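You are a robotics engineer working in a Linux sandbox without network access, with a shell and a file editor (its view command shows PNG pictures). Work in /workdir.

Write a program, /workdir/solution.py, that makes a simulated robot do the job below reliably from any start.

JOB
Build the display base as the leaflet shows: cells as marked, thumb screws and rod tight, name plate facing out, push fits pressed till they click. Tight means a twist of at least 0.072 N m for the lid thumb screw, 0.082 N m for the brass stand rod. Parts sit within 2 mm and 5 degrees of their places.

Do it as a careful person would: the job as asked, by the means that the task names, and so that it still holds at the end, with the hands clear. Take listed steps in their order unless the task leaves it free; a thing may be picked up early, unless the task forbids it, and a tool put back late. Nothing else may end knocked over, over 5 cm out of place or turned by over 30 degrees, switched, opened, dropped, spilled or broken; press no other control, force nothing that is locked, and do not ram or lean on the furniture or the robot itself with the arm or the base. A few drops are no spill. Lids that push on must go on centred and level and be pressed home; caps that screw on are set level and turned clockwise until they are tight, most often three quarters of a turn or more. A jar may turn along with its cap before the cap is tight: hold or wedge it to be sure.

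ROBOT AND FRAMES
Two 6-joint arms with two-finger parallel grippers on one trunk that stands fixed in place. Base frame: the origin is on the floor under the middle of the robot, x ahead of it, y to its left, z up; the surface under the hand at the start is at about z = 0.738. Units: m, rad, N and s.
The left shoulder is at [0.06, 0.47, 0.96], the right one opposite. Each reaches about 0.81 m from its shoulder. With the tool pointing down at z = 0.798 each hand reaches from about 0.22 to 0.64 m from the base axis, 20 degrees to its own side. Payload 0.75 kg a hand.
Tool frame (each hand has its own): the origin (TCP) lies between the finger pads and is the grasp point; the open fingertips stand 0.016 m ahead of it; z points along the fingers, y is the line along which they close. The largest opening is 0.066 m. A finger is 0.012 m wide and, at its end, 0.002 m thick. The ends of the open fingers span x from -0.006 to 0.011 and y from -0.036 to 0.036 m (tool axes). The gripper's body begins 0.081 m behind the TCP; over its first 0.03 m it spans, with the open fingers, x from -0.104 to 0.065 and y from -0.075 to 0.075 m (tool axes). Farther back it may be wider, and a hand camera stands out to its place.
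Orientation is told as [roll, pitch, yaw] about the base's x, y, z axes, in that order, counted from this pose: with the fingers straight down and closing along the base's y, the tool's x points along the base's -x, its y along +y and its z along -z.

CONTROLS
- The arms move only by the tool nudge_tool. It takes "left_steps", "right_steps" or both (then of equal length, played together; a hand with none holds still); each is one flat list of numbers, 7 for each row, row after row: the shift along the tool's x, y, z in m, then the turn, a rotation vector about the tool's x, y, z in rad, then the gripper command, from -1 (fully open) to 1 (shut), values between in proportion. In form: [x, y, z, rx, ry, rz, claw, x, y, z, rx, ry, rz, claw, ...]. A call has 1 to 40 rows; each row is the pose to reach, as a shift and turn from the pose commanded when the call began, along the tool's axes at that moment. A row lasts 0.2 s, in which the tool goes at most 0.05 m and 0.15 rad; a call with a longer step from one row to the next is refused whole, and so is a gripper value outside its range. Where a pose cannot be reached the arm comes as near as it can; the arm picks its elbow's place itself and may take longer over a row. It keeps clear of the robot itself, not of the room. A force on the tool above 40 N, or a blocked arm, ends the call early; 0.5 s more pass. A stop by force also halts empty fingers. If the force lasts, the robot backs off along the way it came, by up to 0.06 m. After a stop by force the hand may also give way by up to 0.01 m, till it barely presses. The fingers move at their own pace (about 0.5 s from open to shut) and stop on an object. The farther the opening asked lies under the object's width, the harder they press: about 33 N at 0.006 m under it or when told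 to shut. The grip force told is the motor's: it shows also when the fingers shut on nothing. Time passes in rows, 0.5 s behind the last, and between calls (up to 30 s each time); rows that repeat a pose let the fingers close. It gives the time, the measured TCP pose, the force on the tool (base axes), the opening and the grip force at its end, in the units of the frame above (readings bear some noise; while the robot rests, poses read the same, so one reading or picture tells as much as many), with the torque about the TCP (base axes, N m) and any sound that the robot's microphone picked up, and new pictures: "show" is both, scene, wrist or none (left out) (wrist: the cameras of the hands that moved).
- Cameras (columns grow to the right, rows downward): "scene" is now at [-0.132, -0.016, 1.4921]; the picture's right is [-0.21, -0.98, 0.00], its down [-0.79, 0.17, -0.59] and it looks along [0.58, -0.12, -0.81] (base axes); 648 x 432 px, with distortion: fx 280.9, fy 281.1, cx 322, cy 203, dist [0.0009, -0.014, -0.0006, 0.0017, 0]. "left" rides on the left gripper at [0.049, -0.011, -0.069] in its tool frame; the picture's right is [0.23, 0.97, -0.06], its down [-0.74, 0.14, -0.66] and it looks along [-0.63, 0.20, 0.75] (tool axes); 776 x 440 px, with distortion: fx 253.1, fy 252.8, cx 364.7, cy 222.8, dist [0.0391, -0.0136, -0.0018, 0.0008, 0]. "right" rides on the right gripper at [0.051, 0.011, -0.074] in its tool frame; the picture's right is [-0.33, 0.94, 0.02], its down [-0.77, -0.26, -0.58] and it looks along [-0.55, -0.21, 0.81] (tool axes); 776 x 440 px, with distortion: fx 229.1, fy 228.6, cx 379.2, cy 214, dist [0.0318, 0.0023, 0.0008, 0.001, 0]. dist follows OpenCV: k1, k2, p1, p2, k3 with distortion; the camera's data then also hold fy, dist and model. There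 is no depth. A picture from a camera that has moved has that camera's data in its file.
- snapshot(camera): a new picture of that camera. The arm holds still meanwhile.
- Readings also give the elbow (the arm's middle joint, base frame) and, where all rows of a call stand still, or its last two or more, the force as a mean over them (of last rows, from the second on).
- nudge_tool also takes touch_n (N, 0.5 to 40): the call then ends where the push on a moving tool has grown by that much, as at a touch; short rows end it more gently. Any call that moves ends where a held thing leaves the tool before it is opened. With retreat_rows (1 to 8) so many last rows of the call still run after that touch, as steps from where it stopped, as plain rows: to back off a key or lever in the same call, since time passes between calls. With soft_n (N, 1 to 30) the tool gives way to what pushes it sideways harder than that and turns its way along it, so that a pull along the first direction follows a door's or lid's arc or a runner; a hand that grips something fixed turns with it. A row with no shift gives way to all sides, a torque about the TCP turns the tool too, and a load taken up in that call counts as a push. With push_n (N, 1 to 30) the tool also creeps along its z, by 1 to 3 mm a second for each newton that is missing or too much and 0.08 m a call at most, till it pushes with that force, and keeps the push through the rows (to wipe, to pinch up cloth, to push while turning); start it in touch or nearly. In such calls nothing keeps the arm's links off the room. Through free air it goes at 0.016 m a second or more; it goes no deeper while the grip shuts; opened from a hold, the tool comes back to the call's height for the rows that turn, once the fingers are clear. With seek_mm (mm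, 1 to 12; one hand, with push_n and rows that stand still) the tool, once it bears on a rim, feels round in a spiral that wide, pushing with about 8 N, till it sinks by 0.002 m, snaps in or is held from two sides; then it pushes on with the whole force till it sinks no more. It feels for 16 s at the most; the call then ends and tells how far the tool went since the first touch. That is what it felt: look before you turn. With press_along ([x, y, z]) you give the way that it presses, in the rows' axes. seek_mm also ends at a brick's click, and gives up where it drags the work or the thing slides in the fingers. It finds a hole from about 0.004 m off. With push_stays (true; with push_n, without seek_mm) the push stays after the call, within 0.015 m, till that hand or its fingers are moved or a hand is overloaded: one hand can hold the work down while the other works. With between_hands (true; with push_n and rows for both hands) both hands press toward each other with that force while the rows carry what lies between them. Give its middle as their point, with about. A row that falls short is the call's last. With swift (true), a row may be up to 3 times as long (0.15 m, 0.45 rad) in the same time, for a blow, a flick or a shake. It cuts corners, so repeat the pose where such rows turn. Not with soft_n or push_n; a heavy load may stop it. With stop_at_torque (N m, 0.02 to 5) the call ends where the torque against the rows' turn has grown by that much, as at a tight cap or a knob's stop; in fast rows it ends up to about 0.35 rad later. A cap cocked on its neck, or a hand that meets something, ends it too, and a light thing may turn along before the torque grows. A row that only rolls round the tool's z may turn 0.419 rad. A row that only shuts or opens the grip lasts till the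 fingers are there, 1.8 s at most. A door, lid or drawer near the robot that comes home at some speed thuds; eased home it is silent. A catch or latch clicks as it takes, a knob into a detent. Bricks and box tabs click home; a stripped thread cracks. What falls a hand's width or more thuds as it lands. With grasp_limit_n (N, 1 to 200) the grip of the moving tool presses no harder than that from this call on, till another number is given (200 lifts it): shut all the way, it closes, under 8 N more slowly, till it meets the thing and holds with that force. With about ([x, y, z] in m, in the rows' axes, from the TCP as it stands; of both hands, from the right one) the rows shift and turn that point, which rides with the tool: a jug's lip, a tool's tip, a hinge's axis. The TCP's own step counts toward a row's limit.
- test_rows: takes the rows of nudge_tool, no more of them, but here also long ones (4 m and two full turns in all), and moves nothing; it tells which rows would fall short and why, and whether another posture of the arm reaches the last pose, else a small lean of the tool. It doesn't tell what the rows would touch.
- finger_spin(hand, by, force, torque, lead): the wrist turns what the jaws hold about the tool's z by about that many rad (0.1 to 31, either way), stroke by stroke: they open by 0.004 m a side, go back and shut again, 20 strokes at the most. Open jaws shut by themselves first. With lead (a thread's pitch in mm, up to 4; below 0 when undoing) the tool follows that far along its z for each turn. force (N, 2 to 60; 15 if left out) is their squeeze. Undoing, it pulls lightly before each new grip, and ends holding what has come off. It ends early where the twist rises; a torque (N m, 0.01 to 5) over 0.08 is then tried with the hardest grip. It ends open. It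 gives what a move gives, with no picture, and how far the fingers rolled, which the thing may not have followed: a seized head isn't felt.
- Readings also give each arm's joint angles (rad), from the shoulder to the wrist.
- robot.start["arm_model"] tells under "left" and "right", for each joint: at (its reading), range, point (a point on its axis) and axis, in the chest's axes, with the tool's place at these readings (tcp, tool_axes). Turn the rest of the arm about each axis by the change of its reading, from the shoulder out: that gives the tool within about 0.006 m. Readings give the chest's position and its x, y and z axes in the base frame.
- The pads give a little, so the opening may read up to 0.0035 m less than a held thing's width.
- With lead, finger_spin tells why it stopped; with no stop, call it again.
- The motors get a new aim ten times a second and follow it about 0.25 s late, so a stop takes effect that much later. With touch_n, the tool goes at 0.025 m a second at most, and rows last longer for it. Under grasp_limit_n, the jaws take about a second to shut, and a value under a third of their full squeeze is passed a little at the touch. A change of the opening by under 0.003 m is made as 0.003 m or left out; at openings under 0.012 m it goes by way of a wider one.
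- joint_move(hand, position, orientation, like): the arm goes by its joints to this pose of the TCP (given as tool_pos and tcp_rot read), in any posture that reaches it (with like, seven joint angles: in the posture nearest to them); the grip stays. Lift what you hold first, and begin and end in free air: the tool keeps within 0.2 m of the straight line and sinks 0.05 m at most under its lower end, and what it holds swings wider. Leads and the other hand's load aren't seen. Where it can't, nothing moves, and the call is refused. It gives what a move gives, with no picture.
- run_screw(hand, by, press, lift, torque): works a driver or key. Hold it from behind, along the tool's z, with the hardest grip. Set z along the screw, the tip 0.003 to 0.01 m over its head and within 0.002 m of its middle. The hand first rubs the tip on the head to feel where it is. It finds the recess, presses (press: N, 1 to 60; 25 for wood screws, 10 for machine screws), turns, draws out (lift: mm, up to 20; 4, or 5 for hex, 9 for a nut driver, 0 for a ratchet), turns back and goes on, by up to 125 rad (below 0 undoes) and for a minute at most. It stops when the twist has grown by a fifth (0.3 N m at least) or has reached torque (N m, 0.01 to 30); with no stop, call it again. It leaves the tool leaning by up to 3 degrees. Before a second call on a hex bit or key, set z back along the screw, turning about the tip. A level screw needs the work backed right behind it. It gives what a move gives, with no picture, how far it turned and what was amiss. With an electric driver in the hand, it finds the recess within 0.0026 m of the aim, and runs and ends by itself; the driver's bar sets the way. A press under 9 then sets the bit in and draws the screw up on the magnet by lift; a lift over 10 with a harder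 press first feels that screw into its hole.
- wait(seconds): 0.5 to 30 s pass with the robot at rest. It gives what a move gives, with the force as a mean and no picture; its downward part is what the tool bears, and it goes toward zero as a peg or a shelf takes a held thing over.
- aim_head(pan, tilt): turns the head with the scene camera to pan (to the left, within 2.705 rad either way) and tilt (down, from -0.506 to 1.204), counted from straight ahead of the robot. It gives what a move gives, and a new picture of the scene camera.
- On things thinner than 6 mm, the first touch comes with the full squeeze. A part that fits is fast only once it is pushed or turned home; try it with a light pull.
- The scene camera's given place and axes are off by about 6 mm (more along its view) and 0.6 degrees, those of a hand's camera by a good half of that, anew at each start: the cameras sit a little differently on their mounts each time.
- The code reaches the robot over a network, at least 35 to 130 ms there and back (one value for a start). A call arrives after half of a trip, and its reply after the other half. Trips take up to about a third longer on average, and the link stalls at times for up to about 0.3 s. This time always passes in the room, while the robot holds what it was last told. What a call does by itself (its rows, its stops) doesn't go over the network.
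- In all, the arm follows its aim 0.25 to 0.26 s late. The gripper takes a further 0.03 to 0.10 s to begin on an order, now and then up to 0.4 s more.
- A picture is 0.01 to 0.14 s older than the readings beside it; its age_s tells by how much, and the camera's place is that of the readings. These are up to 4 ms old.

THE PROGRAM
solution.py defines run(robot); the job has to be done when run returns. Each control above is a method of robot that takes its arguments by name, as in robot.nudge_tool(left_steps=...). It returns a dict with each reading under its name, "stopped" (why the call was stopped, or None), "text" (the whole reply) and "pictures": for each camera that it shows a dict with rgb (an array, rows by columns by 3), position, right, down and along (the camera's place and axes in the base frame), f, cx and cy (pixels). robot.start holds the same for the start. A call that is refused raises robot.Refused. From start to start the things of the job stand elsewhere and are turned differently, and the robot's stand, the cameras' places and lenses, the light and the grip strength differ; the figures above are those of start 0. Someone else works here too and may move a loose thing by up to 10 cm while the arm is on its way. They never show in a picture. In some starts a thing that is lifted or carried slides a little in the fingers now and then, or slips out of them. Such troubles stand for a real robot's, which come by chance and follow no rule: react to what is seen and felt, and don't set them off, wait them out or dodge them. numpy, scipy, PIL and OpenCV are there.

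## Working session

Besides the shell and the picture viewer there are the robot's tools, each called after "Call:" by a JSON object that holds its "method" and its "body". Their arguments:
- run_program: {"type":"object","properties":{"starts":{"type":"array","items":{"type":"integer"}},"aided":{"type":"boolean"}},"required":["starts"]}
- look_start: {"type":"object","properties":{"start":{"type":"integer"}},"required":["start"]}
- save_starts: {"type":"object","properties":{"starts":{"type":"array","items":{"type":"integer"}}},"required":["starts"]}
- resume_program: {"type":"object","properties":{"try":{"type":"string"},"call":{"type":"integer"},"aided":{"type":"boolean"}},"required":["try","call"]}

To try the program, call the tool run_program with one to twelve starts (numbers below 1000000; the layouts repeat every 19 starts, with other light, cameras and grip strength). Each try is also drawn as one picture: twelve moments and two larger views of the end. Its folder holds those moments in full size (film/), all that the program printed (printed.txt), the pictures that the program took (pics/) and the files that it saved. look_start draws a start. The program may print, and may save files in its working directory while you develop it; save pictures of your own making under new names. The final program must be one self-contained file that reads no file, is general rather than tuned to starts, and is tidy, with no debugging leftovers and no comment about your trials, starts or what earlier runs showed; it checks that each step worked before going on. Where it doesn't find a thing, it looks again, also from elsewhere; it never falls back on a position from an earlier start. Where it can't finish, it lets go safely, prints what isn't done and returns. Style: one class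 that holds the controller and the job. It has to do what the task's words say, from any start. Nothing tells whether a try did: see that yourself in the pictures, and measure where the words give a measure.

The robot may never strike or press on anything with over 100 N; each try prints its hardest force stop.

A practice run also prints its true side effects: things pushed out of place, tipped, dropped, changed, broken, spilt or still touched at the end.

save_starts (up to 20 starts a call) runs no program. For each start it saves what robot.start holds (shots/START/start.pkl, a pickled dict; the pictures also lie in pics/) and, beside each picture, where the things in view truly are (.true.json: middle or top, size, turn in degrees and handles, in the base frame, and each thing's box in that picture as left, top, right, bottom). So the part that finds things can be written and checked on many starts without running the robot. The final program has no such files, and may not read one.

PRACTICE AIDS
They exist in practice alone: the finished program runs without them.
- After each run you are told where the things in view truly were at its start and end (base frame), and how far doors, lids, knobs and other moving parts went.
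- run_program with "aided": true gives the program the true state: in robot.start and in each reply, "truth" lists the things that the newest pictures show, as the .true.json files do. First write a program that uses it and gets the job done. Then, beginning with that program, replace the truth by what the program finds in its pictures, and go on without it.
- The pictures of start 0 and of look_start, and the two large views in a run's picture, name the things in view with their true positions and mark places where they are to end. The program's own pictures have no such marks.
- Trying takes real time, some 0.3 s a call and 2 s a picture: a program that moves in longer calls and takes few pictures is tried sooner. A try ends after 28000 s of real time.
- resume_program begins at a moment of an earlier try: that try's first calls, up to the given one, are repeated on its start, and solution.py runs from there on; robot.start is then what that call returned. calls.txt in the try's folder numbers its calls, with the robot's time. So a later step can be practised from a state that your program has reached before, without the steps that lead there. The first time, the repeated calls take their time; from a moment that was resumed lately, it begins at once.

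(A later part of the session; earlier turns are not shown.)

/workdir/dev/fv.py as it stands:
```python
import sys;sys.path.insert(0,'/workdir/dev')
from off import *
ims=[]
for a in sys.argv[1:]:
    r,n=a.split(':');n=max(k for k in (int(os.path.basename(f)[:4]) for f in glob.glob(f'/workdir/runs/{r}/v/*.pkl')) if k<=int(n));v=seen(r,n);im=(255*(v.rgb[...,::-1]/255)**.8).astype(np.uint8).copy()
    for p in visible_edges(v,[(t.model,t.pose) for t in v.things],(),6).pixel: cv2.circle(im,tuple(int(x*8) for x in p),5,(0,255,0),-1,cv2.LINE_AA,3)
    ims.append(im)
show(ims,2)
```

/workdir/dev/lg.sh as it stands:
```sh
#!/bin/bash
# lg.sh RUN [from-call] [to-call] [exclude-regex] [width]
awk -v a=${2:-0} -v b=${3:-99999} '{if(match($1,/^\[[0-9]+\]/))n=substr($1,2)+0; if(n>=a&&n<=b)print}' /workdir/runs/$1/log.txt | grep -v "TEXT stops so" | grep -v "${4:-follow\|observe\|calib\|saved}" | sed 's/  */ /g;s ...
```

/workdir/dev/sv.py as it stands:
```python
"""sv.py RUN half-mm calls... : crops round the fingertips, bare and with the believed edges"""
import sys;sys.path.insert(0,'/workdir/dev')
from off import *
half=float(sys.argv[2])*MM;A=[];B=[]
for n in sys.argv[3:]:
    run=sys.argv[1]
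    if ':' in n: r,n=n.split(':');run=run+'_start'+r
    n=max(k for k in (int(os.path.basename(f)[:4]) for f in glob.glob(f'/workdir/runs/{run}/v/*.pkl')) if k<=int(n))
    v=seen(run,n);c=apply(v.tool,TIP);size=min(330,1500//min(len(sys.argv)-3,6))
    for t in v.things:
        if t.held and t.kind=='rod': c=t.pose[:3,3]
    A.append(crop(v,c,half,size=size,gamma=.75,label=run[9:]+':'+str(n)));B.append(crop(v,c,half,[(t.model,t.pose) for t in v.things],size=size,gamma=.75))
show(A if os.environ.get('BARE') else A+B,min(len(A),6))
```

```bash
cd /workdir; cat > dev/kind.sh <<'E'
#!/bin/bash
# kind.sh RUN kind [include-regex]
awk -v k=$2 '/=====/{on=($4==k)} on' /workdir/runs/$1/log.txt | grep -v "TEXT stops so" | grep "${3:->>\|TEXT\|SEATED\|PICK\|SETBACK}" | sed 's/  */ /g;s/\[ /[/g;s/ \]/]/g;s/\. / /g;s/\.\]/]/g;s/-0\([] ]\)/0\1/g' | cut -c1-${4:-130}
E
chmod +x dev/kind.sh; grep -l "PICK lamp" runs/*/log.txt; for r in 030_start3 030_start10; do echo $r; dev/kind.sh $r lamp "lowered\|TEXT\|SEATED\|PICK\|SETBACK\|press [123][1345]" | cut -c1-110; done
```

```text
runs/030_start10/log.txt
runs/030_start2/log.txt
runs/030_start3/log.txt
runs/030_start4/log.txt
030_start3
[509] PICK lamp right cost 0.0 True [0 0 9.5] 6.0 tilt [0, 0] at [341.5 -100.8 0.2]
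[525] >> lowered [0.2 -0.3 7.2 0 -0.2 0.1] w 16.2 F [-0.3 -0.5 6.3] 
[528] >> press 14 [0.5 -0.7 6.3 -0.1 -0.2 0] w 16.2 F [3 2.3 7.4] 
[536] >> lowered [0.6 -2 6.5 0 -0.1 0.2] w 16.2 F [-2.8 -1.7 6.7] 
[539] >> press 14 [0.2 -1.1 5.5 -0.1 -0.2 0.1] w 15.9 F [1.4 0.5 8.5] 
[547] >> lowered [-0.3 0.5 7.7 0 0 0.3] w 15.9 F [-5.9 -5 10.5] 
[550] >> press 14 [0.2 -0.3 5.4 0 -0.1 0.1] w 15.9 F [-2.6 -2.4 6.3] 
[556] SEATED True [0 0.1 2.8] tilt 0.2 TRUE [-50 30.8 44] yaw 22.0 tilt 1 box [0.432, -0.175] -88.0
[563] >> press 14 [-47.7 21.8 52.2] w 10.1 F [2.5 3 10.3]
[564] TEXT heard: snap
[564] >> press 23 [-46.9 20.9 50.4] w 10.4 F [3.5 2.4 17.2]
[566] PICK lamp right cost 0.21 True [0 0 9.5] 6.0 tilt [-5, -15] at [-229.4 -97.2 0.9]
[568] SETBACK the lamp is not where it was recognise<pick<fetch<place<build
[578] PICK lamp right cost 0.3 True [0 0 9.5] 6.0 tilt [-15, -15] at [-213 -33.4 0.2]
[595] >> lowered [0.1 -0.8 6 -0.1 -0.1 -0.1] w 15.9 F [-3.5 -2 8.6] 
[598] >> press 14 [0.7 -2.3 5.8 -0.4 -0.4 -0.3] w 15.9 F [6 3.9 5.6] 
[606] >> lowered [1.5 0 7.3 0.2 0 0] w 15.9 F [-1.9 -1.9 14.6] 
[609] >> press 14 [2.6 -4.8 5.6 -1 -0.5 -0.2] w 15.9 F [3.2 2 3.9] 
[615] >> lowered [-0.1 0.6 8.2 0.1 -0.1 0.3] w 15.9 F [-2.6 -1.6 10.6] 
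[618] >> press 14 [-0.1 -0.9 6.5 0 0 -0.1] w 15.9 F [0.3 1 8.4] 
[626] >> lowered [2 -3.2 8 0 -0.1 0.1] w 15.9 F [-3.2 -2.4 11] 
[636] >> lowered [-2.3 2.6 7.1 0.1 0.1 0.4] w 15.9 F [1.8 -0.4 10.7] 
[639] >> press 14 [0 -0.4 5.8 0.1 0 -0.1] w 15.7 F [1.9 -0.5 8.3] 
[642] SETBACK the lamp does not find its seat insert<place<build
030_start10
[256] PICK lamp right cost 0.12 True [0 0 9.4] 6.0 tilt [-7, -7] at [135.5 -134.5 -0.5]
[272] >> lowered [-0.2 0.1 6.8 -0.1 0.1 0] w 15.6 F [-5.2 -4.4 8.6] 
[275] >> press 14 [0.6 -1.2 6.4 -0.3 -0.4 0.1] w 15.6 F [1.6 1.4 8.5] 
[283] >> lowered [0.4 0.5 6.9 0.3 0 0.2] w 15.6 F [3.8 2.9 8.9] 
[286] >> press 14 [0.7 -0.4 6.6 -0.1 -0.3 0] w 15.6 F [0.1 1.1 10.3] 
[294] >> lowered [-3.1 2 8.2 0.3 0.1 0] w 15.6 F [0.3 0.7 8.3] 
[297] >> press 14 [0.3 -0.1 5.5 -0.1 0 -0.1] w 15.6 F [0.3 0.7 10.5] 
[305] >> lowered [1.2 0.5 4.1 0.4 0.2 0.1] w 15.6 F [-7.1 -6.2 7] 
[306] >> press 14 [1.8 -0.3 4 0.1 0.1 -0.1] w 15.6 F [0.4 -0.2 10.8] 
[312] >> lowered [-2.2 2.5 8.2 0.1 0.3 0.1] w 15.6 F [-5.5 -3.7 9.9] 
[315] >> press 14 [0.1 -0.7 6.6 -0.3 -0.2 0.1] w 15.6 F [0.7 0.4 9.2] 
[318] SETBACK the lamp does not find its seat insert<place<build
[332] PICK lamp right cost 0.05 True [0 0 9.4] 6.0 tilt [1, 0] at [134.7 -133.8 -0.5]
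[350] >> lowered [0.1 4 9.2 0.8 0.3 0.1] w 15.6 F [-0.1 -0.1 2.8] 
[353] >> press 14 [-0.2 -1.1 6.9 0.1 0 0.1] w 15.6 F [-2.7 -2.9 9.2] 
[357] SETBACK the right arm can't reach that far slide<settle<insert<place<build
[366] PICK lamp right cost 0.01 True [0 0 9.4] 6.0 tilt [-1, 0] at [349.2 -96.7 -0.6]
[383] >> lowered [0.1 -0.1 6.6 0 0 0] w 15.8 F [-3.5 -2 7.9] 
[386] >> press 14 [0 0.4 5.1 0.2 -0.1 0.2] w 15.6 F [6 4.2 10.5] 
[392] SEATED True [-0.2 0.2 4.9] tilt 1.4 TRUE [47.7 30.5 47] yaw 43.0 tilt 2 box [0.469, -0.142] -87.0
[398] >> press 14 [52.5 27.1 53.5] w 9.6 F [-0.4 -0.3 10]
[399] TEXT heard: snap
[399] >> press 23 [53.1 26.3 48.7] w 10.1 F [4.6 4.2 17.1]
```

```bash
cd /workdir; export OMP_NUM_THREADS=1 OPENBLAS_NUM_THREADS=1; python dev/sv.py 030 24 4:100 4:102 4:111 4:123 4:223
```

```text
(no output)
```

View /workdir/tmp/a.png

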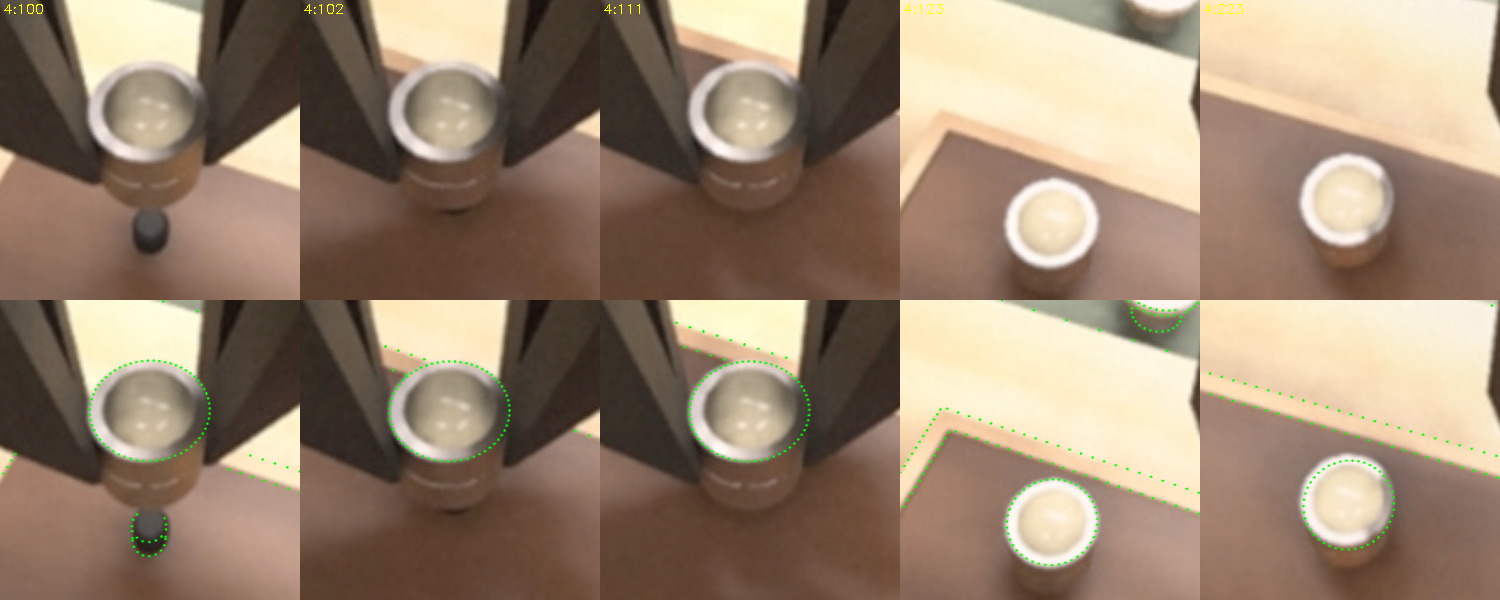

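```bash
cd /workdir; dev/kind.sh 030_start2 lamp "lowered\|TEXT\|SEATED\|PICK\|SETBACK\|press [123][1345]\|wiggle" | cut -c1-125; dev/lg.sh 030_start4 136 194 | grep "lowered\|SEATED\|press [123][1345]"; echo; grep -h -B3 "heard: snap" runs/030_start[2345]/log.txt | grep -c . ; for s in 2 3 4 5; do for k in board flasher cap mount; do echo -n "$s $k: "; dev/kind.sh 030_start$s $k "snap\|>> " | grep -A1 "snap" | grep ">>" | cut -c1-90; done; done
```

```text
[417] PICK lamp right cost 0.29 True [0 0 9.4] 6.0 tilt [7, 7] at [344.4 -21.8 -0.6]
[437] >> lowered [0.2 0.2 6.8 -0.2 -0.1 -0.1] w 15.6 F [8 8.3 -0.6] 
[438] >> wiggle 4 [1.2 -0.9 6.4 -0.2 -0.3 -0.1] w 15.6 F [4.2 5 0.5] 
[439] >> wiggle 4 [1.3 -1 5.3 -0.3 -0.2 -0.1] w 15.6 F [6 7.8 4] 
[440] >> press 14 [2.1 -1.6 3.3 -0.2 -0.3 -0.1] w 15.6 F [3.1 3.3 5.6] 
[446] SEATED True [0.6 -0.3 4.1] tilt 2.0 TRUE [-47.5 29.8 46] yaw 111.0 tilt 4 box [0.428, -0.055] -89.0
[451] >> press 14 [-49.7 22.5 52.5] w 10.1 F [2.4 3.3 9.4]
[452] >> press 23 [-45.4 22 50.3] w 11.5 F [-1.2 -0.8 18.3]
[453] >> press 31 [-44.4 21.8 49.9] w 11.5 F [11.1 11.6 26.6]
[454] >> press 35 [-40.5 20.6 49.5] w 11.5 F [4.8 5.4 30.4]
[456] TEXT stopped in row 3 (right hand): the held thing left the tool; the commanded pose is now the measured one
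[456] SETBACK the right arm was stopped: stopped in row 3 (right hand): the held thing left the tool; the commanded pose is n
[464] SEATED True [0.8 -0.3 3.3] tilt 2.5 TRUE [-47.5 29.8 45] yaw 111.0 tilt 6 box [0.428, -0.055] -89.0
[469] >> press 14 [-49.5 26.2 52] w 10.3 F [3.6 5.2 10.9]
[470] >> press 23 [-47.9 23.9 49.7] w 11.7 F [0.6 0.5 18.8]
[471] >> press 31 [-47.5 23.5 49.6] w 11.7 F [3.5 5.2 27.2]
[472] >> press 35 [-47.9 23.5 49.7] w 11.5 F [5.8 7.1 4.7]
[472] SETBACK the right arm was stopped: stopped in row 4 (right hand): the force on the tool passed its limit at 40 N (the r
[475] PICK lamp right cost 0.0 True [0 0 9.4] 6.0 tilt [0, 0] at [184.8 -85.7 -0.1]
[490] >> lowered [-0.9 1.5 8.4 0.1 0.3 0.1] w 16.1 F [1.6 1.3 11.4] 
[491] >> wiggle 4 [0.2 -0.2 7.7 -0.1 -0.1 0.1] w 16.1 F [-1.8 -2.3 -0.7] 
[492] >> wiggle 4 [-0.1 0 8 0 0 0] w 16.1 F [3 2.6 -0.7] 
[493] >> press 14 [0.4 -0.6 6.7 0 0 -0.2] w 16.1 F [5.2 4 10.7] 
[499] >> lowered [0.9 -0.7 6.6 0.2 0.2 0] w 16.1 F [0 -1.5 6.4] 
[500] >> wiggle 4 [1.2 -1.1 7.6 -0.2 -0.1 0] w 16.1 F [0.3 0.1 1.2] 
[501] >> wiggle 4 [1.8 -1.7 6.9 -0.4 -0.2 0] w 16.1 F [0.1 0.9 0.9] 
[502] >> press 14 [2.5 -2.5 6.4 -0.7 -0.5 0] w 16.1 F [2.3 2 8.1] 
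[509] >> lowered [-1.4 2.5 4 0.1 0 -0.2] w 15.9 F [-0.6 0.4 9.7] 
[510] >> press 14 [-1 2 3.7 0 -0.1 -0.2] w 15.9 F [2.6 3.1 8.6] 
[516] SEATED True [-0.3 -0.1 4.9] tilt 0.6 TRUE [48.5 30.2 50] yaw -83.0 tilt 2 box [0.428, -0.056] -89.0
[521] >> press 14 [53 23 52.9] w 10.6 F [3.8 2.2 12.3]
[522] >> press 23 [53.4 22.7 52.2] w 10.6 F [-1.5 -0.8 18.9]
[523] >> press 31 [53.4 22.6 52.1] w 10.6 F [3 3.2 29.6]
[524] >> press 35 [53.4 22.6 52] w 10.6 F [-2.1 -1.1 33.9]
[526] SETBACK the lamp does not click poke<fasten<build
[533] SEATED True [1.6 0.3 3.5] tilt 4.8 TRUE [50.5 30.1 49] yaw -83.0 tilt 9 box [0.428, -0.056] -89.0
[538] >> press 14 [52.5 23 52.1] w 10.1 F [4.2 4.6 12.5]
[539] >> press 23 [52.7 22.7 51.8] w 10.6 F [-1.3 -1.8 18.4]
[540] >> press 31 [52.3 22.9 51.6] w 10.8 F [1.6 1.3 27.8]
[541] >> press 35 [52.4 22.8 51.5] w 10.8 F [-0.9 -0.6 29.5]
[543] SETBACK the lamp does not click poke<fasten<build
[140] SEATED True [-1.2 -0.9 1.9] tilt 4.7 TRUE [-50.7 30.4 46] yaw 172.0 tilt 11 box [0.431, -0.176] -93.0
[146] >> press 14 [-53 29.5 54.2] w 10.0 F [4.8 1.9 14.6]
[147] >> press 23 [-51.2 29.2 53.7] w 10.3 F [0.1 1.6 24.2]
[148] >> press 31 [-48.3 28.8 52.2] w 10.8 F [5.2 4 32.2]
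[149] >> press 35 [-48 28.8 52.1] w 11.1 F [4.3 2.3 29.9]
[171] >> lowered [0.6 0 7 0.1 0 -0.2] w 16.2 F [1.5 0.4 5.9] 
[174] >> press 14 [0.7 -0.2 6.2 0.1 0.1 -0.1] w 16.2 F [0.9 1 10.8] 
[183] >> lowered [0.7 0.3 3.2 0.5 0.1 -0.2] w 16.2 F [-6.7 -4.2 5.4] 
[184] >> press 14 [0.8 0.4 1.9 0.6 0.2 -0.1] w 16.2 F [3.1 2.3 12.7] 
[193] >> lowered [-0.3 0.7 5.6 0 -0.3 -0.1] w 16.2 F [-1.6 -0.2 11.2] 

99
2 board: [174] >> press 23 [-2.1 -1.7 -0.1 -0.2 0.5 -1] w 15.9 F [1 -1.8 17.7] FAST
2 flasher: [217] >> press 23 [1 -1.9 -1 -0.2 -0.3 0.4] w 12.2 F [5.1 5.2 15.1] FAST
2 cap: [581] >> press 23 [42.3 -23.2 48] w 4.1 F [1 0.2 20.1]
2 mount: [857] >> press 23 [-1.8 -8.4 156.3] w 11.5 F [4.1 4 17.5]
3 board: [193] >> press 31 [0.8 -1.8 -1.1 -0.2 -0.1 -0.3] w 15.9 F [4.6 3.9 20.3] FAST
3 flasher: [216] >> press 31 [2 -2 -0.4 -0.6 -0.6 -0.5] w 23.8 F [9.1 6.5 17] FAST
3 cap: [703] >> press 23 [49.4 -27.4 47.4] w 3.5 F [4.7 2 17.6]
3 mount: [962] >> press 23 [6.7 -12.5 157.3] w 11.0 F [1.8 2.2 18.3]
4 board: [56] >> press 23 [0.2 0.1 -0.6 0.3 0.1 0] w 16.1 F [2 0.9 18.2] FAST
4 flasher: 4 cap: [259] >> lowered [0.1 0 -1.2 0 0 -0.3] w 17.8 F [3.5 1.8 10.3] FAST
4 mount: 5 board: [79] >> press 23 [0.4 -0.7 -0.4 0.3 0.1 -0.3] w 16.2 F [3.6 2.9 19.1] FAST
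5 flasher: 5 cap: [167] >> press 23 [45.2 -17.6 48.9] w 4.3 F [-2.7 -1.3 18.3]
5 mount: 
```

```bash
cd /workdir; for s in 2 3 5 10; do echo "--- $s"; dev/kind.sh 030_start$s rod "NOTE\|SWING\|SEATED\|SETBACK\|PICK" 200 | sed 's/box .*//' | awk 'NR<9 || NR%4==0 || !/NOTE/' | head -24; done
```

```text
--- 2
[649] PICK rod left cost 0.56 True [0 0 75.4] 9.0 tilt [-22, -22] at [-328 43.9 2.2]
[717] SEATED True [0.2 -0.2 5.8] tilt 0.1 TRUE [-1 0 90] yaw -94.0 tilt 0 
[717] SWING right 335 tilt 0 z 114
[724] NOTE 5.9 0.87 -0.02 9.07 TRUE [0 0 90] yaw -60.0 tilt 0 
[730] NOTE 5.65 0.88 0.0 1.43 TRUE [0 0 89] yaw -28.0 tilt 0 
[735] NOTE 5.17 0.88 0.02 6.5 TRUE [0 0 88] yaw 6.0 tilt 0 
[740] NOTE 4.73 0.84 -0.01 9.42 TRUE [0 0 87] yaw 40.0 tilt 0 
[745] NOTE 4.2 0.87 0.01 2.44 TRUE [-1 0 86] yaw 74.0 tilt 0 
[766] NOTE 1.19 0.87 0.07 10.77 TRUE [0 0 84] yaw -131.0 tilt 0 
[786] NOTE -0.55 0.86 0.1 15.7 TRUE [0 0 84] yaw -135.0 tilt 0 
[793] SETBACK the rod does not get tight tighten<fasten<build
[800] SEATED True [-0.1 -0.3 -1.5] tilt 0.3 TRUE [0 0 84] yaw -136.0 tilt 0 
[800] SWING right 335 tilt 0 z 114
[821] NOTE -1.14 0.88 0.14 14.31 TRUE [0 0 84] yaw -139.0 tilt 0 
--- 3
[733] PICK rod left cost 2.51 True [0 0 76] 9.0 tilt [52, 52] at [-326.8 47.5 2.1]
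[761] SEATED True [0.1 0.1 6.9] tilt 0.3 TRUE [0 0 90] yaw -178.0 tilt 0 
[761] SWING right 340 tilt 0 z 114
[768] NOTE 6.65 0.88 -0.03 0.68 TRUE [0 0 89] yaw -149.0 tilt 0 
[773] NOTE 6.23 0.82 0.01 -2.37 TRUE [0 0 88] yaw -120.0 tilt 0 
[778] NOTE 5.82 0.84 0.05 4.67 TRUE [0 0 87] yaw -93.0 tilt 0 
[783] NOTE 5.64 0.87 0.06 0.39 TRUE [0 0 87] yaw -66.0 tilt 0 
[788] NOTE 5.07 0.86 0.03 -0.48 TRUE [0 0 86] yaw -35.0 tilt 0 
[808] NOTE 2.68 0.88 0.08 14.85 TRUE [0 0 84] yaw -172.0 tilt 0 
[828] NOTE 2.02 0.85 0.11 14.03 TRUE [0 0 84] yaw -176.0 tilt 0 
[830] SETBACK the rod does not get tight tighten<fasten<build
[837] SEATED True [-0.2 0.1 0.1] tilt 0.3 TRUE [0 0 84] yaw -176.0 tilt 0 
[837] SWING right 340 tilt 0 z 114
[843] NOTE 0.33 0.88 0.11 14.49 TRUE [0 0 84] yaw -177.0 tilt 0 
[864] NOTE 0.21 0.86 0.14 8.99 TRUE [0 0 84] yaw -179.0 tilt 0 
[884] NOTE 0.54 0.85 0.15 15.77 TRUE [0 0 84] yaw 179.0 tilt 0 
--- 5
[231] PICK rod left cost 0.89 True [0 0 76.7] 9.0 tilt [-30, -30] at [-330.3 48.6 2.3]
[305] SEATED True [0 0.1 6] tilt 0.5 TRUE [0 0 92] yaw -67.0 tilt 0 
[305] SWING right 170 tilt -12 z 72
[312] NOTE 5.85 0.77 0.02 4.94 TRUE [0 0 91] yaw 132.0 tilt 0 
[317] NOTE 6.22 0.96 0.04 2.55 TRUE [0 0 91] yaw -28.0 tilt 0 
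[322] NOTE 6.54 0.91 0.05 5.45 TRUE [0 0 90] yaw 170.0 tilt 0 
[327] NOTE 6.16 0.9 0.02 7.48 TRUE [0 0 90] yaw 7.0 tilt 0 
[332] NOTE 6.09 0.95 -0.01 6.43 TRUE [-0.1 -1 90] yaw -155.0 tilt 0 
[352] NOTE 4.16 0.86 0.02 8.01 TRUE [0 0 88] yaw -78.0 tilt 0 
[372] NOTE 3.43 0.94 0.05 5.97 TRUE [0 0 86] yaw -3.0 tilt 0 
[392] NOTE 1.82 0.91 0.09 14.77 TRUE [0 0 85] yaw -32.0 tilt 0 
[412] NOTE 1.68 0.95 0.14 15.8 TRUE [0 0 85] yaw -36.0 tilt 0 
[435] NOTE 1.58 0.96 0.17 15.52 TRUE [0 0 85] yaw -39.0 tilt 0 
[451] SETBACK the rod does not get tight tighten<fasten<build
[458] SEATED True [-0.1 -0.1 1.2] tilt 0.2 TRUE [0 0 85] yaw -41.0 tilt 0 
[458] SWING right 165 tilt -12 z 72
[476] NOTE 1.23 0.87 0.15 21.04 TRUE [0 0 85] yaw -42.0 tilt 0 
[496] NOTE 1.2 0.9 0.11 13.26 TRUE [0 0 85] yaw -44.0 tilt 0 
[519] NOTE 1.19 0.96 0.11 5.19 TRUE [0 0 85] yaw -45.0 tilt 0 
[542] NOTE 1.19 0.94 0.09 15.65 TRUE [0 0 85] yaw -46.0 tilt 0 
[562] NOTE 1.2 0.93 0.03 9.53 TRUE [0 0 85] yaw -47.0 tilt 0 
[585] NOTE 1.19 0.92 0.1 8.22 TRUE [0 0 85] yaw -48.0 tilt 0 
[605] NOTE 1.18 0.94 0.08 8.45 TRUE [0 0 85] yaw -48.0 tilt 0 
[612] SETBACK the rod does not get tight tighten<fasten<build
--- 10
[430] PICK rod left cost 2.36 True [0 0 74.9] 9.0 tilt [52, 52] at [-321 50.6 2.9]
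[472] SEATED True [0.1 0 6.6] tilt 0.5 TRUE [0 0 89] yaw -9.0 tilt 0 
[472] SWING right 340 tilt 0 z 113
[480] NOTE 6.03 0.81 0.01 4.0 TRUE [0 0 88] yaw 23.0 tilt 0 
[485] NOTE 4.73 0.85 0.02 1.44 TRUE [0 0 87] yaw 51.0 tilt 0 
[490] NOTE 4.12 0.84 0.02 12.25 TRUE [0 0 86] yaw 78.0 tilt 0 
[495] NOTE 3.48 0.86 0.02 5.16 TRUE [0 0 86] yaw 108.0 tilt 0 
[500] NOTE 2.75 0.82 0.04 8.42 TRUE [0 0 85] yaw 138.0 tilt 0 
[520] NOTE 0.32 0.89 0.12 12.67 TRUE [0 0 84] yaw 45.0 tilt 0 
[540] NOTE 0.19 0.89 -0.01 1.75 TRUE [0 0 84] yaw 43.0 tilt 0 
[542] SETBACK the rod does not get tight tighten<fasten<build
[549] SEATED True [-0.2 0.2 -1.5] tilt 0.3 TRUE [0 0 84] yaw 43.0 tilt 0 
[549] SWING right 340 tilt 0 z 113
[555] NOTE -0.83 0.91 0.04 11.53 TRUE [0 0 84] yaw 42.0 tilt 0 
[578] NOTE 0.34 0.86 0.05 12.3 TRUE [0 0 84] yaw 40.0 tilt 0 
[598] NOTE 0.18 0.9 0.07 7.72 TRUE [0 0 84] yaw 39.0 tilt 0 
[618] NOTE 0.26 0.89 0.05 9.01 TRUE [0 0 84] yaw 38.0 tilt 0 
[620] SETBACK the rod does not get tight tighten<fasten<build
```

```bash
cd /workdir; dev/lg.sh 030_start2 649 717 'follow\|observe\|calib\|saved\|press 1 ' 120; grep -h "grip 0.0" runs/030_start*/log.txt | awk '$5>8{print $6}' | sort -n | awk '{a[NR]=$1}END{print a[1],a[int(NR*.1)],a[int(NR*.5)],a[int(NR*.9)],a[NR]}'
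```

```text
[649] ===== 11 rod t 2506 sim 1319
[649] PICK rod left cost 0.56 True [0 0 75.4] 9.0 tilt [-22, -22] at [-328 43.9 2.2]
[652] fit rod 0.98 138 [-0.6 -0.9 -0.1 0.2 -0.4 0] crop 114
[657] fit rod 0.95 329 [0 0.2 0.1 0.2 -0.1 0] crop 115
[658] grip 0.0 -> 10.1 32.9
[660] held rod 0.90 162 [-0.9 -0.1 0.3 -0.1 0 0] crop 116
[662] held rod 0.91 161 [0 0.1 0.2 0 0.2 0] crop 117
[664] held rod 0.91 161 [-0.1 -0.1 0.1 0.1 -0.2 -0.1] crop 118
[669] >> feel_for_hole 3 [-2.3 3.8 23.5 5.3 2.9 -0.2] w 10.1 F [5.4 -7 5.1] 
[670] >> feel_for_hole 3 [-2.5 3.1 23.2 -0.1 -0.1 -0.1] w 10.1 F [0.7 -1.1 4.5] 
[670] >> above [-2.5 3.1 23.2 -0.1 -0.1 -0.1] w 10.1 F [0.7 -1.1 4.5] 
[671] >> lowered [-1.2 4.5 23 0.2 -0.4 0] w 10.1 F [3.7 -3.8 8.2] 
[673] held rod 0.87 158 [0.3 -0.2 -0.1 0.4 1.7 -0.2] crop 119
[675] held rod 0.90 157 [0 0 0 0 -0.2 0] crop 120
[679] >> feel_for_hole 3 [-2.7 1.1 22.7 5 2.9 0.2] w 10.1 F [0.8 -1 0.4] 
[680] >> feel_for_hole 3 [-2.6 0.6 22.6 -0.1 0.2 -0.1] w 10.1 F [1 -1.6 3] 
[680] >> above [-2.6 0.6 22.6 -0.1 0.2 -0.1] w 10.1 F [1 -1.6 3] 
[681] >> lowered [-2.4 0.7 22.6 -0.1 0 0] w 10.1 F [-1.6 2.3 5.5] 
[683] held rod 0.88 156 [-0.1 0.1 -0.1 -0.2 0.2 0.1] crop 121
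[685] held rod 0.87 158 [0 0 0 0 -0.2 0] crop 122
[689] >> feel_for_hole 3 [-1.4 2.6 22.9 5.1 3 0.3] w 10.1 F [4.8 -6.4 0.5] 
[690] >> feel_for_hole 3 [-1.3 2.3 22.6 -0.2 -0.1 -0.1] w 10.1 F [4.3 -6.9 6.3] 
[690] >> above [-1.3 2.3 22.6 -0.2 -0.1 -0.1] w 10.1 F [4.3 -6.9 6.3] 
[691] >> lowered [0.1 3.3 22.6 0 -0.3 -0.1] w 10.1 F [0.2 0.6 5.5] 
[693] held rod 0.88 158 [-0.1 0 0 0 -0.2 0] crop 123
[695] held rod 0.86 158 [-0.1 0 0 0 -0.3 0] crop 124
[698] >> feel_for_hole 3 [-4.9 1.6 23 5.1 3 0] w 10.1 F [-2.8 3.6 7.2] 
[699] >> feel_for_hole 3 [-6.1 0.4 22.7 -0.3 0.3 -0.3] w 10.1 F [-5 6.4 1.4] 
[699] >> above [-6.1 0.4 22.7 -0.3 0.3 -0.3] w 10.1 F [-5 6.4 1.4] 
[700] >> lowered [-5.7 1.1 22.7 0.2 -0.1 -0.4] w 10.1 F [6.7 -9.6 0.2] 
[702] held rod 0.89 162 [-0.1 -0.1 -0.6 0.2 1.2 -0.1] crop 125
[704] held rod 0.90 157 [0 0 0.1 -0.1 -0.3 0] crop 126
[709] >> feel_for_hole 3 [-0.7 0.5 23.4 -5.3 -2.2 -0.1] w 10.1 F [-2.5 2 -1.3] 
[710] >> feel_for_hole 3 [-1.3 0.2 13.8 -6.1 -1.8 -0.5] w 10.1 F [-8.7 7.1 0.2] 
[711] >> feel_for_hole 3 [-3.5 -1.3 6 -0.5 0.8 -0.1] w 10.1 F [3.4 -5.3 2.1] 
[713] held rod 0.79 130 [-0.6 -0.1 0.4 -0.2 -2.3 0.1] crop 127
[714] grip 16.1 -> 16.1 0.0
[716] grip 50.0 -> 50.1 0.1
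[717] fit rod 0.90 142 [0.1 -0.3 1.1 0.1 -0.1 0] crop 128
[717] SEATED True [0.2 -0.2 5.8] tilt 0.1 TRUE [-1 0 90] yaw -94.0 tilt 0 box [0.426, -0.053] -90.0
[717] SWING right 335 tilt 0 z 114
27.4 28.4 30.8 33.2 33.7
```

```bash
cd /workdir; dev/lg.sh 030_start4 291 322 'observe\|calib\|saved\|press 1 ' 130; dev/lg.sh 030_start6 123 216 'follow\|observe\|calib\|saved\|press 1 ' 110 | head -50
```

```text
[291] follow r 7 to [127.4 -100.4 111.3] miss [-0.7 -0.4 1.3 -0.1 0.2 0.1] F [0.1 -1.3 -4.1]
[291] ===== 5 rod t 1177 sim 578
[291] ROUTE rod True cpu 5
[291] PICK rod left cost 2.32 True [0 0 76.4] 9.0 tilt [45, 45] at [-330.4 46.7 2.1]
[292] follow r 34 to [460.3 -178.6 283] miss [0.7 0.2 0 0 -0.2 0] F [-0.8 0.6 -2.5]
[293] follow l 24 to [-323.7 47.1 128.7] miss [-0.6 3.3 2.7 0.2 -0.5 0.4] F [-6.6 8.8 1.3]
[294] fit rod 0.78 76 [0.2 -0.8 0 0 0.2 0] crop 51
[295] follow l 6 to [-321.7 46.7 102.3] miss [0.8 2 3.4 0.2 -0.6 0.3] F [1 -1.1 3]
[296] follow l 3 to [-320.9 46.6 100.9] miss [1.6 1.8 2 0.1 -0.6 -0.1] F [5.3 -6.1 -1.9]
[297] follow l 2 to [-320.9 45.5 99.9] miss [1.6 0.7 1 0.4 -0.4 0.1] F [7.8 -10.4 -2.5]
[298] follow l 5 to [-324 45.9 81.1] miss [-1.5 1.1 0.1 -0.1 -0.1 0.5] F [-1.7 0.9 2.6]
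[299] follow l 1 to [-319.8 49.7 87.5] miss [2.8 4.7 8 0.7 -0.9 -0.3] F [-7.1 8.8 0]
[300] fit rod 0.49 173 [0.7 0.3 -0.1 0 0.5 0] crop 52
[300] SETBACK the rod is not where it was recognise<pick<fetch<place<build
[301] >> press 0 [-331.1 56.2 82.5] w 19.3 F [-5.4 5.6 -0.5]
[302] grip 25.3 -> 25.3 0.0
[303] follow l 7 to [-318.5 53.8 133.2] miss [0.3 2.6 1.5 0.2 -0.2 0.1] F [0.5 -1.4 -3]
[304] follow l 10 to [-316.8 58.3 143.7] miss [-0.2 2.4 2.2 0.1 -0.4 0.2] F [4.2 -4.2 -1.8]
[306] follow l 16 to [-331.5 41.1 133.7] miss [0.3 2.6 0.9 -0.3 0 0.5] F [5.7 -5.9 -1.5]
[308] follow l 9 to [-316 6.2 129.5] miss [0.1 3 2.1 -0.2 -0.6 0.4] F [3.9 -4.3 -1.9]
[309] SEARCH 3 [('rod', -330, 47, 65)]
[309] ===== 5 rod t 1231 sim 618
[309] ROUTE rod True cpu 5
[309] PICK rod left cost 2.32 True [0 0 76.4] 9.0 tilt [45, 45] at [-330.1 47.8 1.4]
[311] follow l 43 to [-336.9 54 124.9] miss [-0.9 2 -0.3 -0.5 -0.2 0.1] F [-5.2 1.8 1]
[312] fit rod 0.85 79 [-0.1 0.1 0 0.1 -0.4 0] crop 53
[313] follow l 6 to [-336 54.2 99.7] miss [-0.5 1.9 1.5 0.1 -0.3 0] F [-1.4 1.1 2.9]
[314] follow l 1 to [-334.6 55.4 106.7] miss [1 3 5.6 0.3 -0.5 0.2] F [4.9 -2.1 1]
[315] follow l 4 to [-335.5 53.7 98.3] miss [0 1.4 0.1 0.2 0 0.2] F [11.4 -4 -2.8]
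[316] follow l 5 to [-335.9 52.7 80.7] miss [-0.4 0.4 0.4 0.1 0.1 0.3] F [2.4 0.2 1.7]
[317] fit rod 0.75 224 [0.1 0.3 0 -0.1 0 0] crop 54
[318] grip 0.0 -> 10.2 32.7
[319] follow l 7 to [-336.6 55.3 125.5] miss [-0.6 3.1 0.4 0.4 0.1 0.2] F [4.3 -1.7 -4.3]
[320] held rod 0.67 181 [0.9 0 -0.8 -0.2 0.4 -0.2] crop 55
[320] held rod 0.64 122 [1.1 0 -1.1 -0.2 0.6 -0.2] crop 56
[320] SETBACK the left arm can't reach that far travel<insert<place<build
[320] GIVE UP rod
[321] follow l 6 to [-337.7 57.8 159.8] miss [-0.9 2.1 -0.9 0.2 0.1 0.4] F [1.3 -0.5 -4]
[322] follow l 32 to [-323.2 48.1 119.1] miss [-1.2 3.3 0.1 -0.2 -0.3 0.3] F [0 0.5 1.8]
[123] fit rod 0.76 111 [-0.4 4.2 0 0.1 0 0] crop 16
[128] fit rod 0.66 327 [0.1 0 0.7 0.2 -0.2 0] crop 17
[129] grip 0.0 -> 9.8 28.2
[131] held rod 0.62 251 [0 0 0.1 -0.1 0 -0.1] crop 18
[131] held rod 0.62 173 [0 0 0 0 0 -0.1] crop 19
[133] held rod 0.58 251 [0.2 -0.1 0 0.2 0.2 0.2] crop 20
[133] held rod 0.55 172 [0.2 -0.1 0.1 0.2 0.1 0.2] crop 21
[135] held rod 0.64 251 [0 -0.1 0.2 0.1 -0.1 0.1] crop 22
[135] held rod 0.63 171 [0 -0.1 0.2 0.1 0 0.2] crop 23
[139] >> feel_for_hole 3 [3.3 1.1 22.5 1.5 -5.9 0.1] w 10.1 F [-1.6 -3.9 4.4] 
[140] >> feel_for_hole 3 [2.3 1.6 22.5 1.5 -5.9 0.2] w 10.1 F [-2.2 -3.2 7.5] 
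[141] >> feel_for_hole 3 [0.5 1.6 22.3 0 0.2 0.4] w 10.1 F [0.7 0.8 3.6] 
[141] >> above [0.5 1.6 22.3 0 0.2 0.4] w 10.1 F [0.7 0.8 3.6] 
[142] >> lowered [0.6 4.6 22.3 0.6 0.1 -0.1] w 10.1 F [-2.4 -4.2 5.3] 
[144] held rod 0.67 252 [0.3 0.4 -1.9 -0.3 -3.4 -0.4] crop 24
[144] held rod 0.70 177 [0.4 0.3 -1.8 -0.2 -3.2 -0.3] crop 25
[146] held rod 0.63 255 [0.5 -0.1 -0.3 0.2 0.5 0.4] crop 26
[146] held rod 0.66 180 [0.5 -0.1 -0.4 0.3 0.5 0.4] crop 27
[151] >> feel_for_hole 3 [-3.7 -1 24.3 -2 5.8 0.2] w 10.1 F [2 3.8 0] 
[152] >> feel_for_hole 3 [-1.8 1.3 24.3 -1.8 5.7 0.3] w 10.1 F [-2.9 -1.3 2.7] 
[153] >> feel_for_hole 3 [-0.1 0.4 24.2 -1.9 5.8 0.1] w 10.1 F [3.3 4.9 0.7] 
[154] >> feel_for_hole 3 [0.4 1 24.3 -1.7 5.7 0.5] w 10.1 F [0.3 0.5 1.8] 
[155] >> feel_for_hole 3 [-0.6 1.5 24.3 0 0.2 0.3] w 10.1 F [-0.1 0.2 3.6] 
[155] >> above [-0.6 1.5 24.3 0 0.2 0.3] w 10.1 F [-0.1 0.2 3.6] 
[156] >> lowered [-2.4 4 24.1 0.6 0 0.2] w 10.1 F [-3.2 -3.4 6.4] 
[158] held rod 0.68 250 [-1.4 0.2 0.1 -0.5 -2.9 -0.7] crop 28
[158] held rod 0.67 181 [-1.4 0.2 0.1 -0.4 -2.9 -0.7] crop 29
[160] held rod 0.66 248 [-0.2 0.1 -0.2 -0.1 -0.3 -0.1] crop 30
[160] held rod 0.67 180 [-0.2 0.2 -0.3 -0.1 -0.3 -0.1] crop 31
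[165] >> feel_for_hole 3 [-1.6 -4.1 22.3 -2.2 5.7 0.1] w 10.1 F [2.9 4.2 -0.6] 
[166] >> feel_for_hole 3 [-2.4 -2.1 22.4 -1.9 5.9 0.5] w 10.1 F [-2.9 -0.5 7.2] 
[167] >> feel_for_hole 3 [-2.7 -1.3 22.8 0 0.2 0] w 10.1 F [0.3 -1 3.4] 
[167] >> above [-2.7 -1.3 22.8 0 0.2 0] w 10.1 F [0.3 -1 3.4] 
[168] >> lowered [-5.2 1.6 22.4 0.8 0 0.4] w 10.1 F [-3.2 -3 8.1] 
[170] held rod 0.69 247 [0.2 -0.1 -0.6 0 -2.1 0.1] crop 32
[170] held rod 0.72 183 [0.2 -0.1 -0.7 0 -2.2 0] crop 33
[172] held rod 0.74 249 [0.1 -0.1 0.1 0.1 0.3 0.1] crop 34
[177] >> feel_for_hole 3 [-3.8 0.5 22.9 -2.1 5.5 0.4] w 10.1 F [2.6 4 -0.1] 
[178] >> feel_for_hole 3 [-3.5 1 23.1 -2 5.6 0.4] w 10.1 F [0.5 2.7 1.9] 
[179] >> feel_for_hole 3 [-3 2.8 22.8 0.2 -0.2 0] w 10.1 F [-0.5 -1 5.7] 
[179] >> above [-3 2.8 22.8 0.2 -0.2 0] w 10.1 F [-0.5 -1 5.7] 
[180] >> lowered [-5 6.2 22.8 0.9 0.2 0.2] w 10.1 F [-3.5 -2 6.4] 
[182] held rod 0.60 253 [0.3 -0.2 -0.5 0.2 -2.6 0.4] crop 35
[182] held rod 0.64 192 [0.3 -0.3 -0.4 0.2 -2.7 0.5] crop 36
[184] held rod 0.59 249 [0 -0.1 0.2 0.1 0 0.1] crop 37
[184] held rod 0.64 190 [0 -0.1 0.1 0.1 0.1 0.2] crop 38
[189] >> feel_for_hole 3 [-1.5 -4.7 23.3 -1.9 5.6 0.3] w 10.1 F [2.4 3.6 -1] 
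[190] >> feel_for_hole 3 [-1.3 -4.3 23.4 -1.9 5.6 0.4] w 10.1 F [-1.5 0.4 4.8] 
[191] >> feel_for_hole 3 [-1.7 -4 23.4 -0.1 0.2 0.1] w 10.1 F [-0.7 -0.5 3.7] 
[191] >> above [-1.7 -4 23.4 -0.1 0.2 0.1] w 10.1 F [-0.7 -0.5 3.7] 
```

```bash
cd /workdir; export OMP_NUM_THREADS=1 OPENBLAS_NUM_THREADS=1; python dev/sv.py 030 24 2:673 2:683 6:135 6:144 6:158; cp tmp/a.png tmp/b.png; python dev/fv.py 030_start2:673 030_start6:144; for s in 3 5 7 9 10; do echo -n "$s: "; dev/kind.sh 030_start$s rod "PICK\|SEATED" | head -2 | cut -c1-70 | tr '\n' ' '; echo; done
```

```text
3: [733] PICK rod left cost 2.51 True [0 0 76] 9.0 tilt [52, 52] at [-326 [761] SEATED True [0.1 0.1 6.9] tilt 0.3 TRUE [0 0 90] yaw -178.0 tilt 
5: [231] PICK rod left cost 0.89 True [0 0 76.7] 9.0 tilt [-30, -30] at [ [305] SEATED True [0 0.1 6] tilt 0.5 TRUE [0 0 92] yaw -67.0 tilt 0 bo 
7: [431] PICK rod left cost 1.58 True [0 0 78.5] 9.0 tilt [-37, -38] at [ [462] SEATED True [0.3 -0.2 6.3] tilt 0.7 TRUE [0.2 1 94] yaw 74.0 til 
9: [281] PICK rod left cost 0.11 True [0 0 74.2] 9.0 tilt [-7, -7] at [-3 [347] SEATED True [-0.1 0.1 5.6] tilt 0.6 TRUE [0 0 89] yaw -103.0 til 
10: [430] PICK rod left cost 2.36 True [0 0 74.9] 9.0 tilt [52, 52] at [-3 [472] SEATED True [0.1 0 6.6] tilt 0.5 TRUE [0 0 89] yaw -9.0 tilt 0 b 
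```

View /workdir/tmp/b.png

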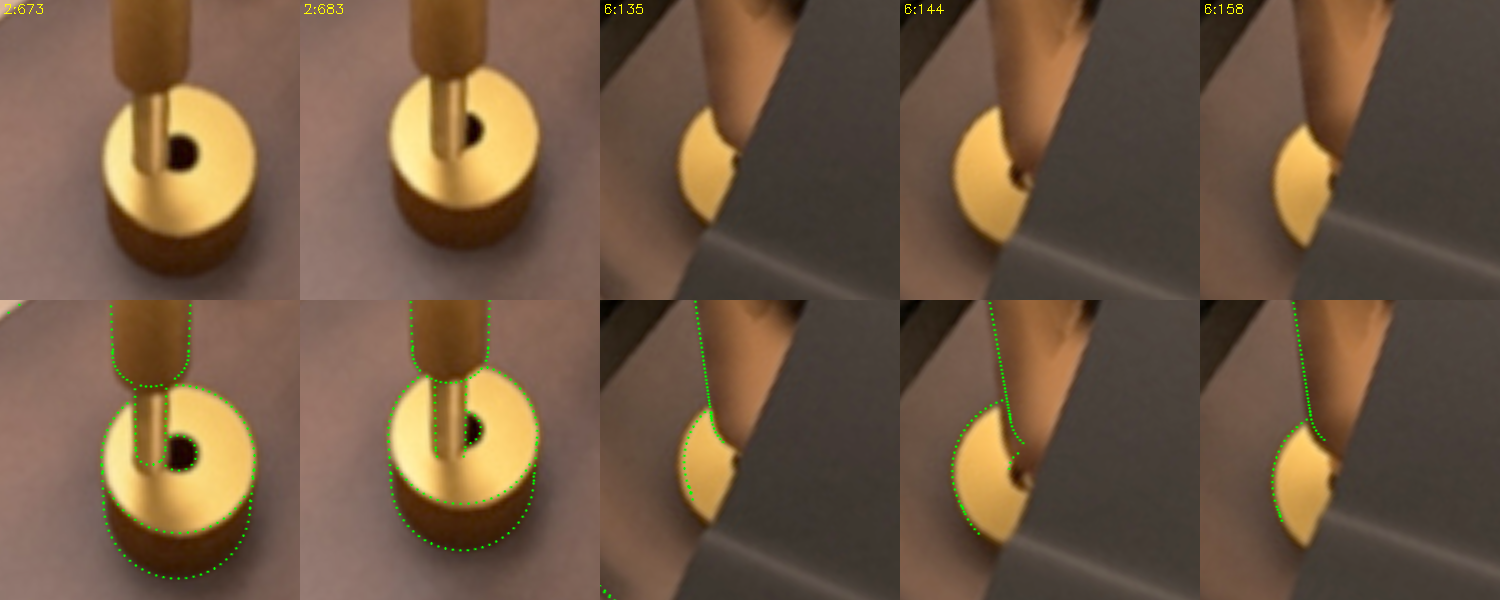

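View /workdir/tmp/a.png

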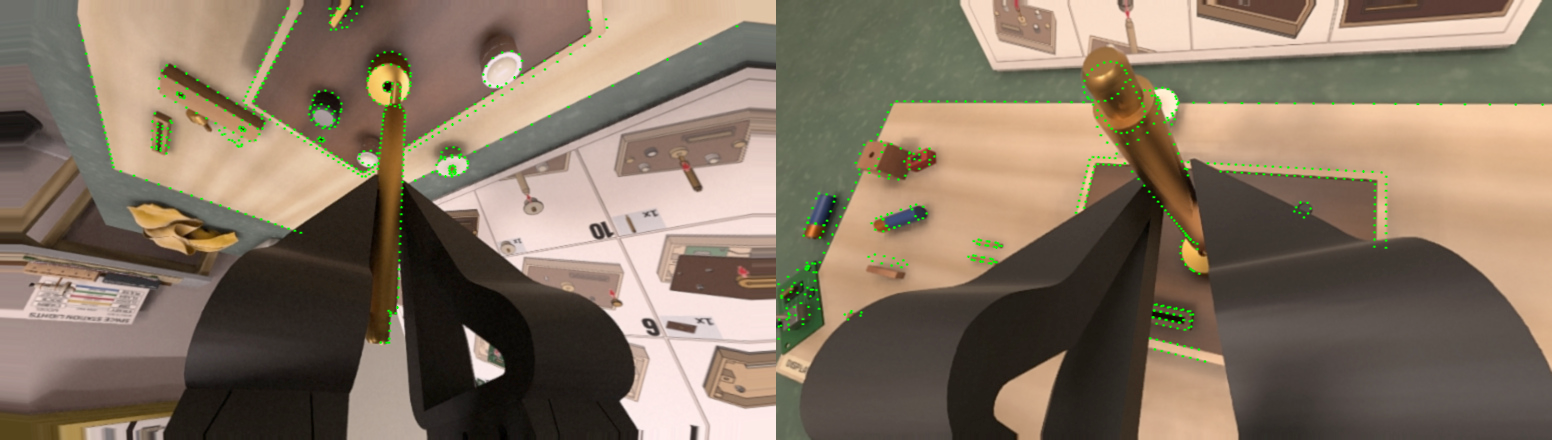

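```bash
cd /workdir; cat dev/hooks.py; sed -n 295,296p runs/030_start4/calls.txt | cut -c1-600; grep -n "def weight_torques" -A16 src/a_geom.py; grep -n "def arm_frames" -B22 src/a_geom.py | head -40
```

```text
"""development wrapper: builds the sources, logs calls, saves and restores the controller state"""
import glob,sys,time,pickle,os,types,json,traceback
os.environ['OMP_NUM_THREADS']=os.environ['OPENBLAS_NUM_THREADS']='1'
def source(): return ''.join(open(f).read() for f in sorted(glob.glob('/workdir/src/*.py')))
def module(path=None):
    m=types.ModuleType('built');sys.modules['built']=m;t=source();path=path or '/workdir/tmp/built.py';open(path,'w').write(t)
    exec(compile(t,path,'exec'),m.__dict__);m.cv2.setNumThreads(1);m.np.set_printoptions(precision=2,suppress=True,linewidth=200);return m
class Proxy:
    def __init__(s,robot,n=0): s._r=robot;s.n=n;s.start=robot.start;s.Refused=robot.Refused;s.truth={};s.last=robot.start;s.wall=0;s.note(robot.start)
    def note(s,r):
        t=r.get('truth')
        if t:
            s.seen=t if isinstance(t,list) else t['things']
            for x in (t if isinstance(t,list) else t['things']):
                if 'size' in x:
                    L=s.truth.setdefault(x['name'],[]);L[:]=[u for u in L if sum((a-b)**2 for a,b in zip(u['centre'],x['centre']))>.01**2]+[x]
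    def __getattr__(s,k):
        f=getattr(s._r,k)
        def g(**kw):
            t=time.time()
            try: r=f(**kw)
            finally: s.n+=1;s.wall+=time.time()-t
            s.note(r)
            if 'left_width' in r: s.last=r
            s.reply=r
            return r
        return g
def log(*a):
    with open('log.txt','a') as f: print(*a,file=f)
def save(b,name=None):
    d={k:v for k,v in vars(b).items() if k!='robot'};d['_truth']=b.robot.truth
    pickle.dump(d,open(f'state_{name or b.robot.n}.pkl','wb'));log('saved',b.robot.n)
def restore(cls,robot,path,n):
    b=cls.__new__(cls);d=pickle.load(open(path,'rb'));b.robot=Proxy(robot,n);b.robot.truth=d.pop('_truth');vars(b).update(d);return b
295 599.0 s nudge_tool
296 600.3 s nudge_tool
138:def weight_torques(q):
139-    """About what the arm's own weight asks of each joint (N m)."""
140-    fore = q[1] + q[2]
141-    along, across = math.cos(q[4]), math.sin(q[4])
142-    hand = 0.47 * (math.sin(fore) * along + math.cos(fore) * math.cos(q[3]) * across)
143-    elbow = 3.73 * math.sin(fore) + hand
144-    return np.array([0, 6.14 * math.sin(q[1]) + 1.05 * math.cos(q[1]) + elbow, elbow,
145-                     -0.47 * math.sin(fore) * math.sin(q[3]) * across,
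146-                     0.47 * (math.sin(fore) * math.cos(q[3]) * along + math.cos(fore) * across), 0])
147-
148-
149-def read_pose(reply, hand):
150-    roll, pitch, yaw = reply[hand + "_tcp_rot"]
151-    return pose(rz(yaw) @ ry(pitch) @ rx(roll) @ POINTING_DOWN, reply[hand + "_tool_pos"])
152-
153-
85-
86-def stepped(T, step):
87-    """T shifted, and turned about its own origin, both in the outer frame's axes."""
88-    return pose(turn(step[3:6]) @ T[:3, :3], T[:3, 3] + step[:3])
89-
90-
91-def step_between(A, B):
92-    return np.r_[B[:3, 3] - A[:3, 3], turn_vector(B[:3, :3] @ A[:3, :3].T)]
93-
94-
95-# ---------------------------------------------------------------- arms
96-
97-HANDS = ("left", "right")
98-POINTING_DOWN = np.diag([-1.0, 1.0, -1.0])
99-SHOULDER = {"left": np.array([0.06, 0.47, 0.96]), "right": np.array([0.06, -0.47, 0.96])}
100-UPPER_ARM = np.array([0.05955, 0.0, 0.3])
101-FOREARM = 0.3
102-WRIST_TO_TCP = 0.1998
103-JOINT_LOW = np.array([-3.0, -1.7, 0.42, -2.6, 0.2, -3.03])
104-JOINT_HIGH = np.array([3.0, 1.2, 2.9, 2.6, 2.15, 3.03])
105-
106-
107:def arm_frames(hand, q):
```

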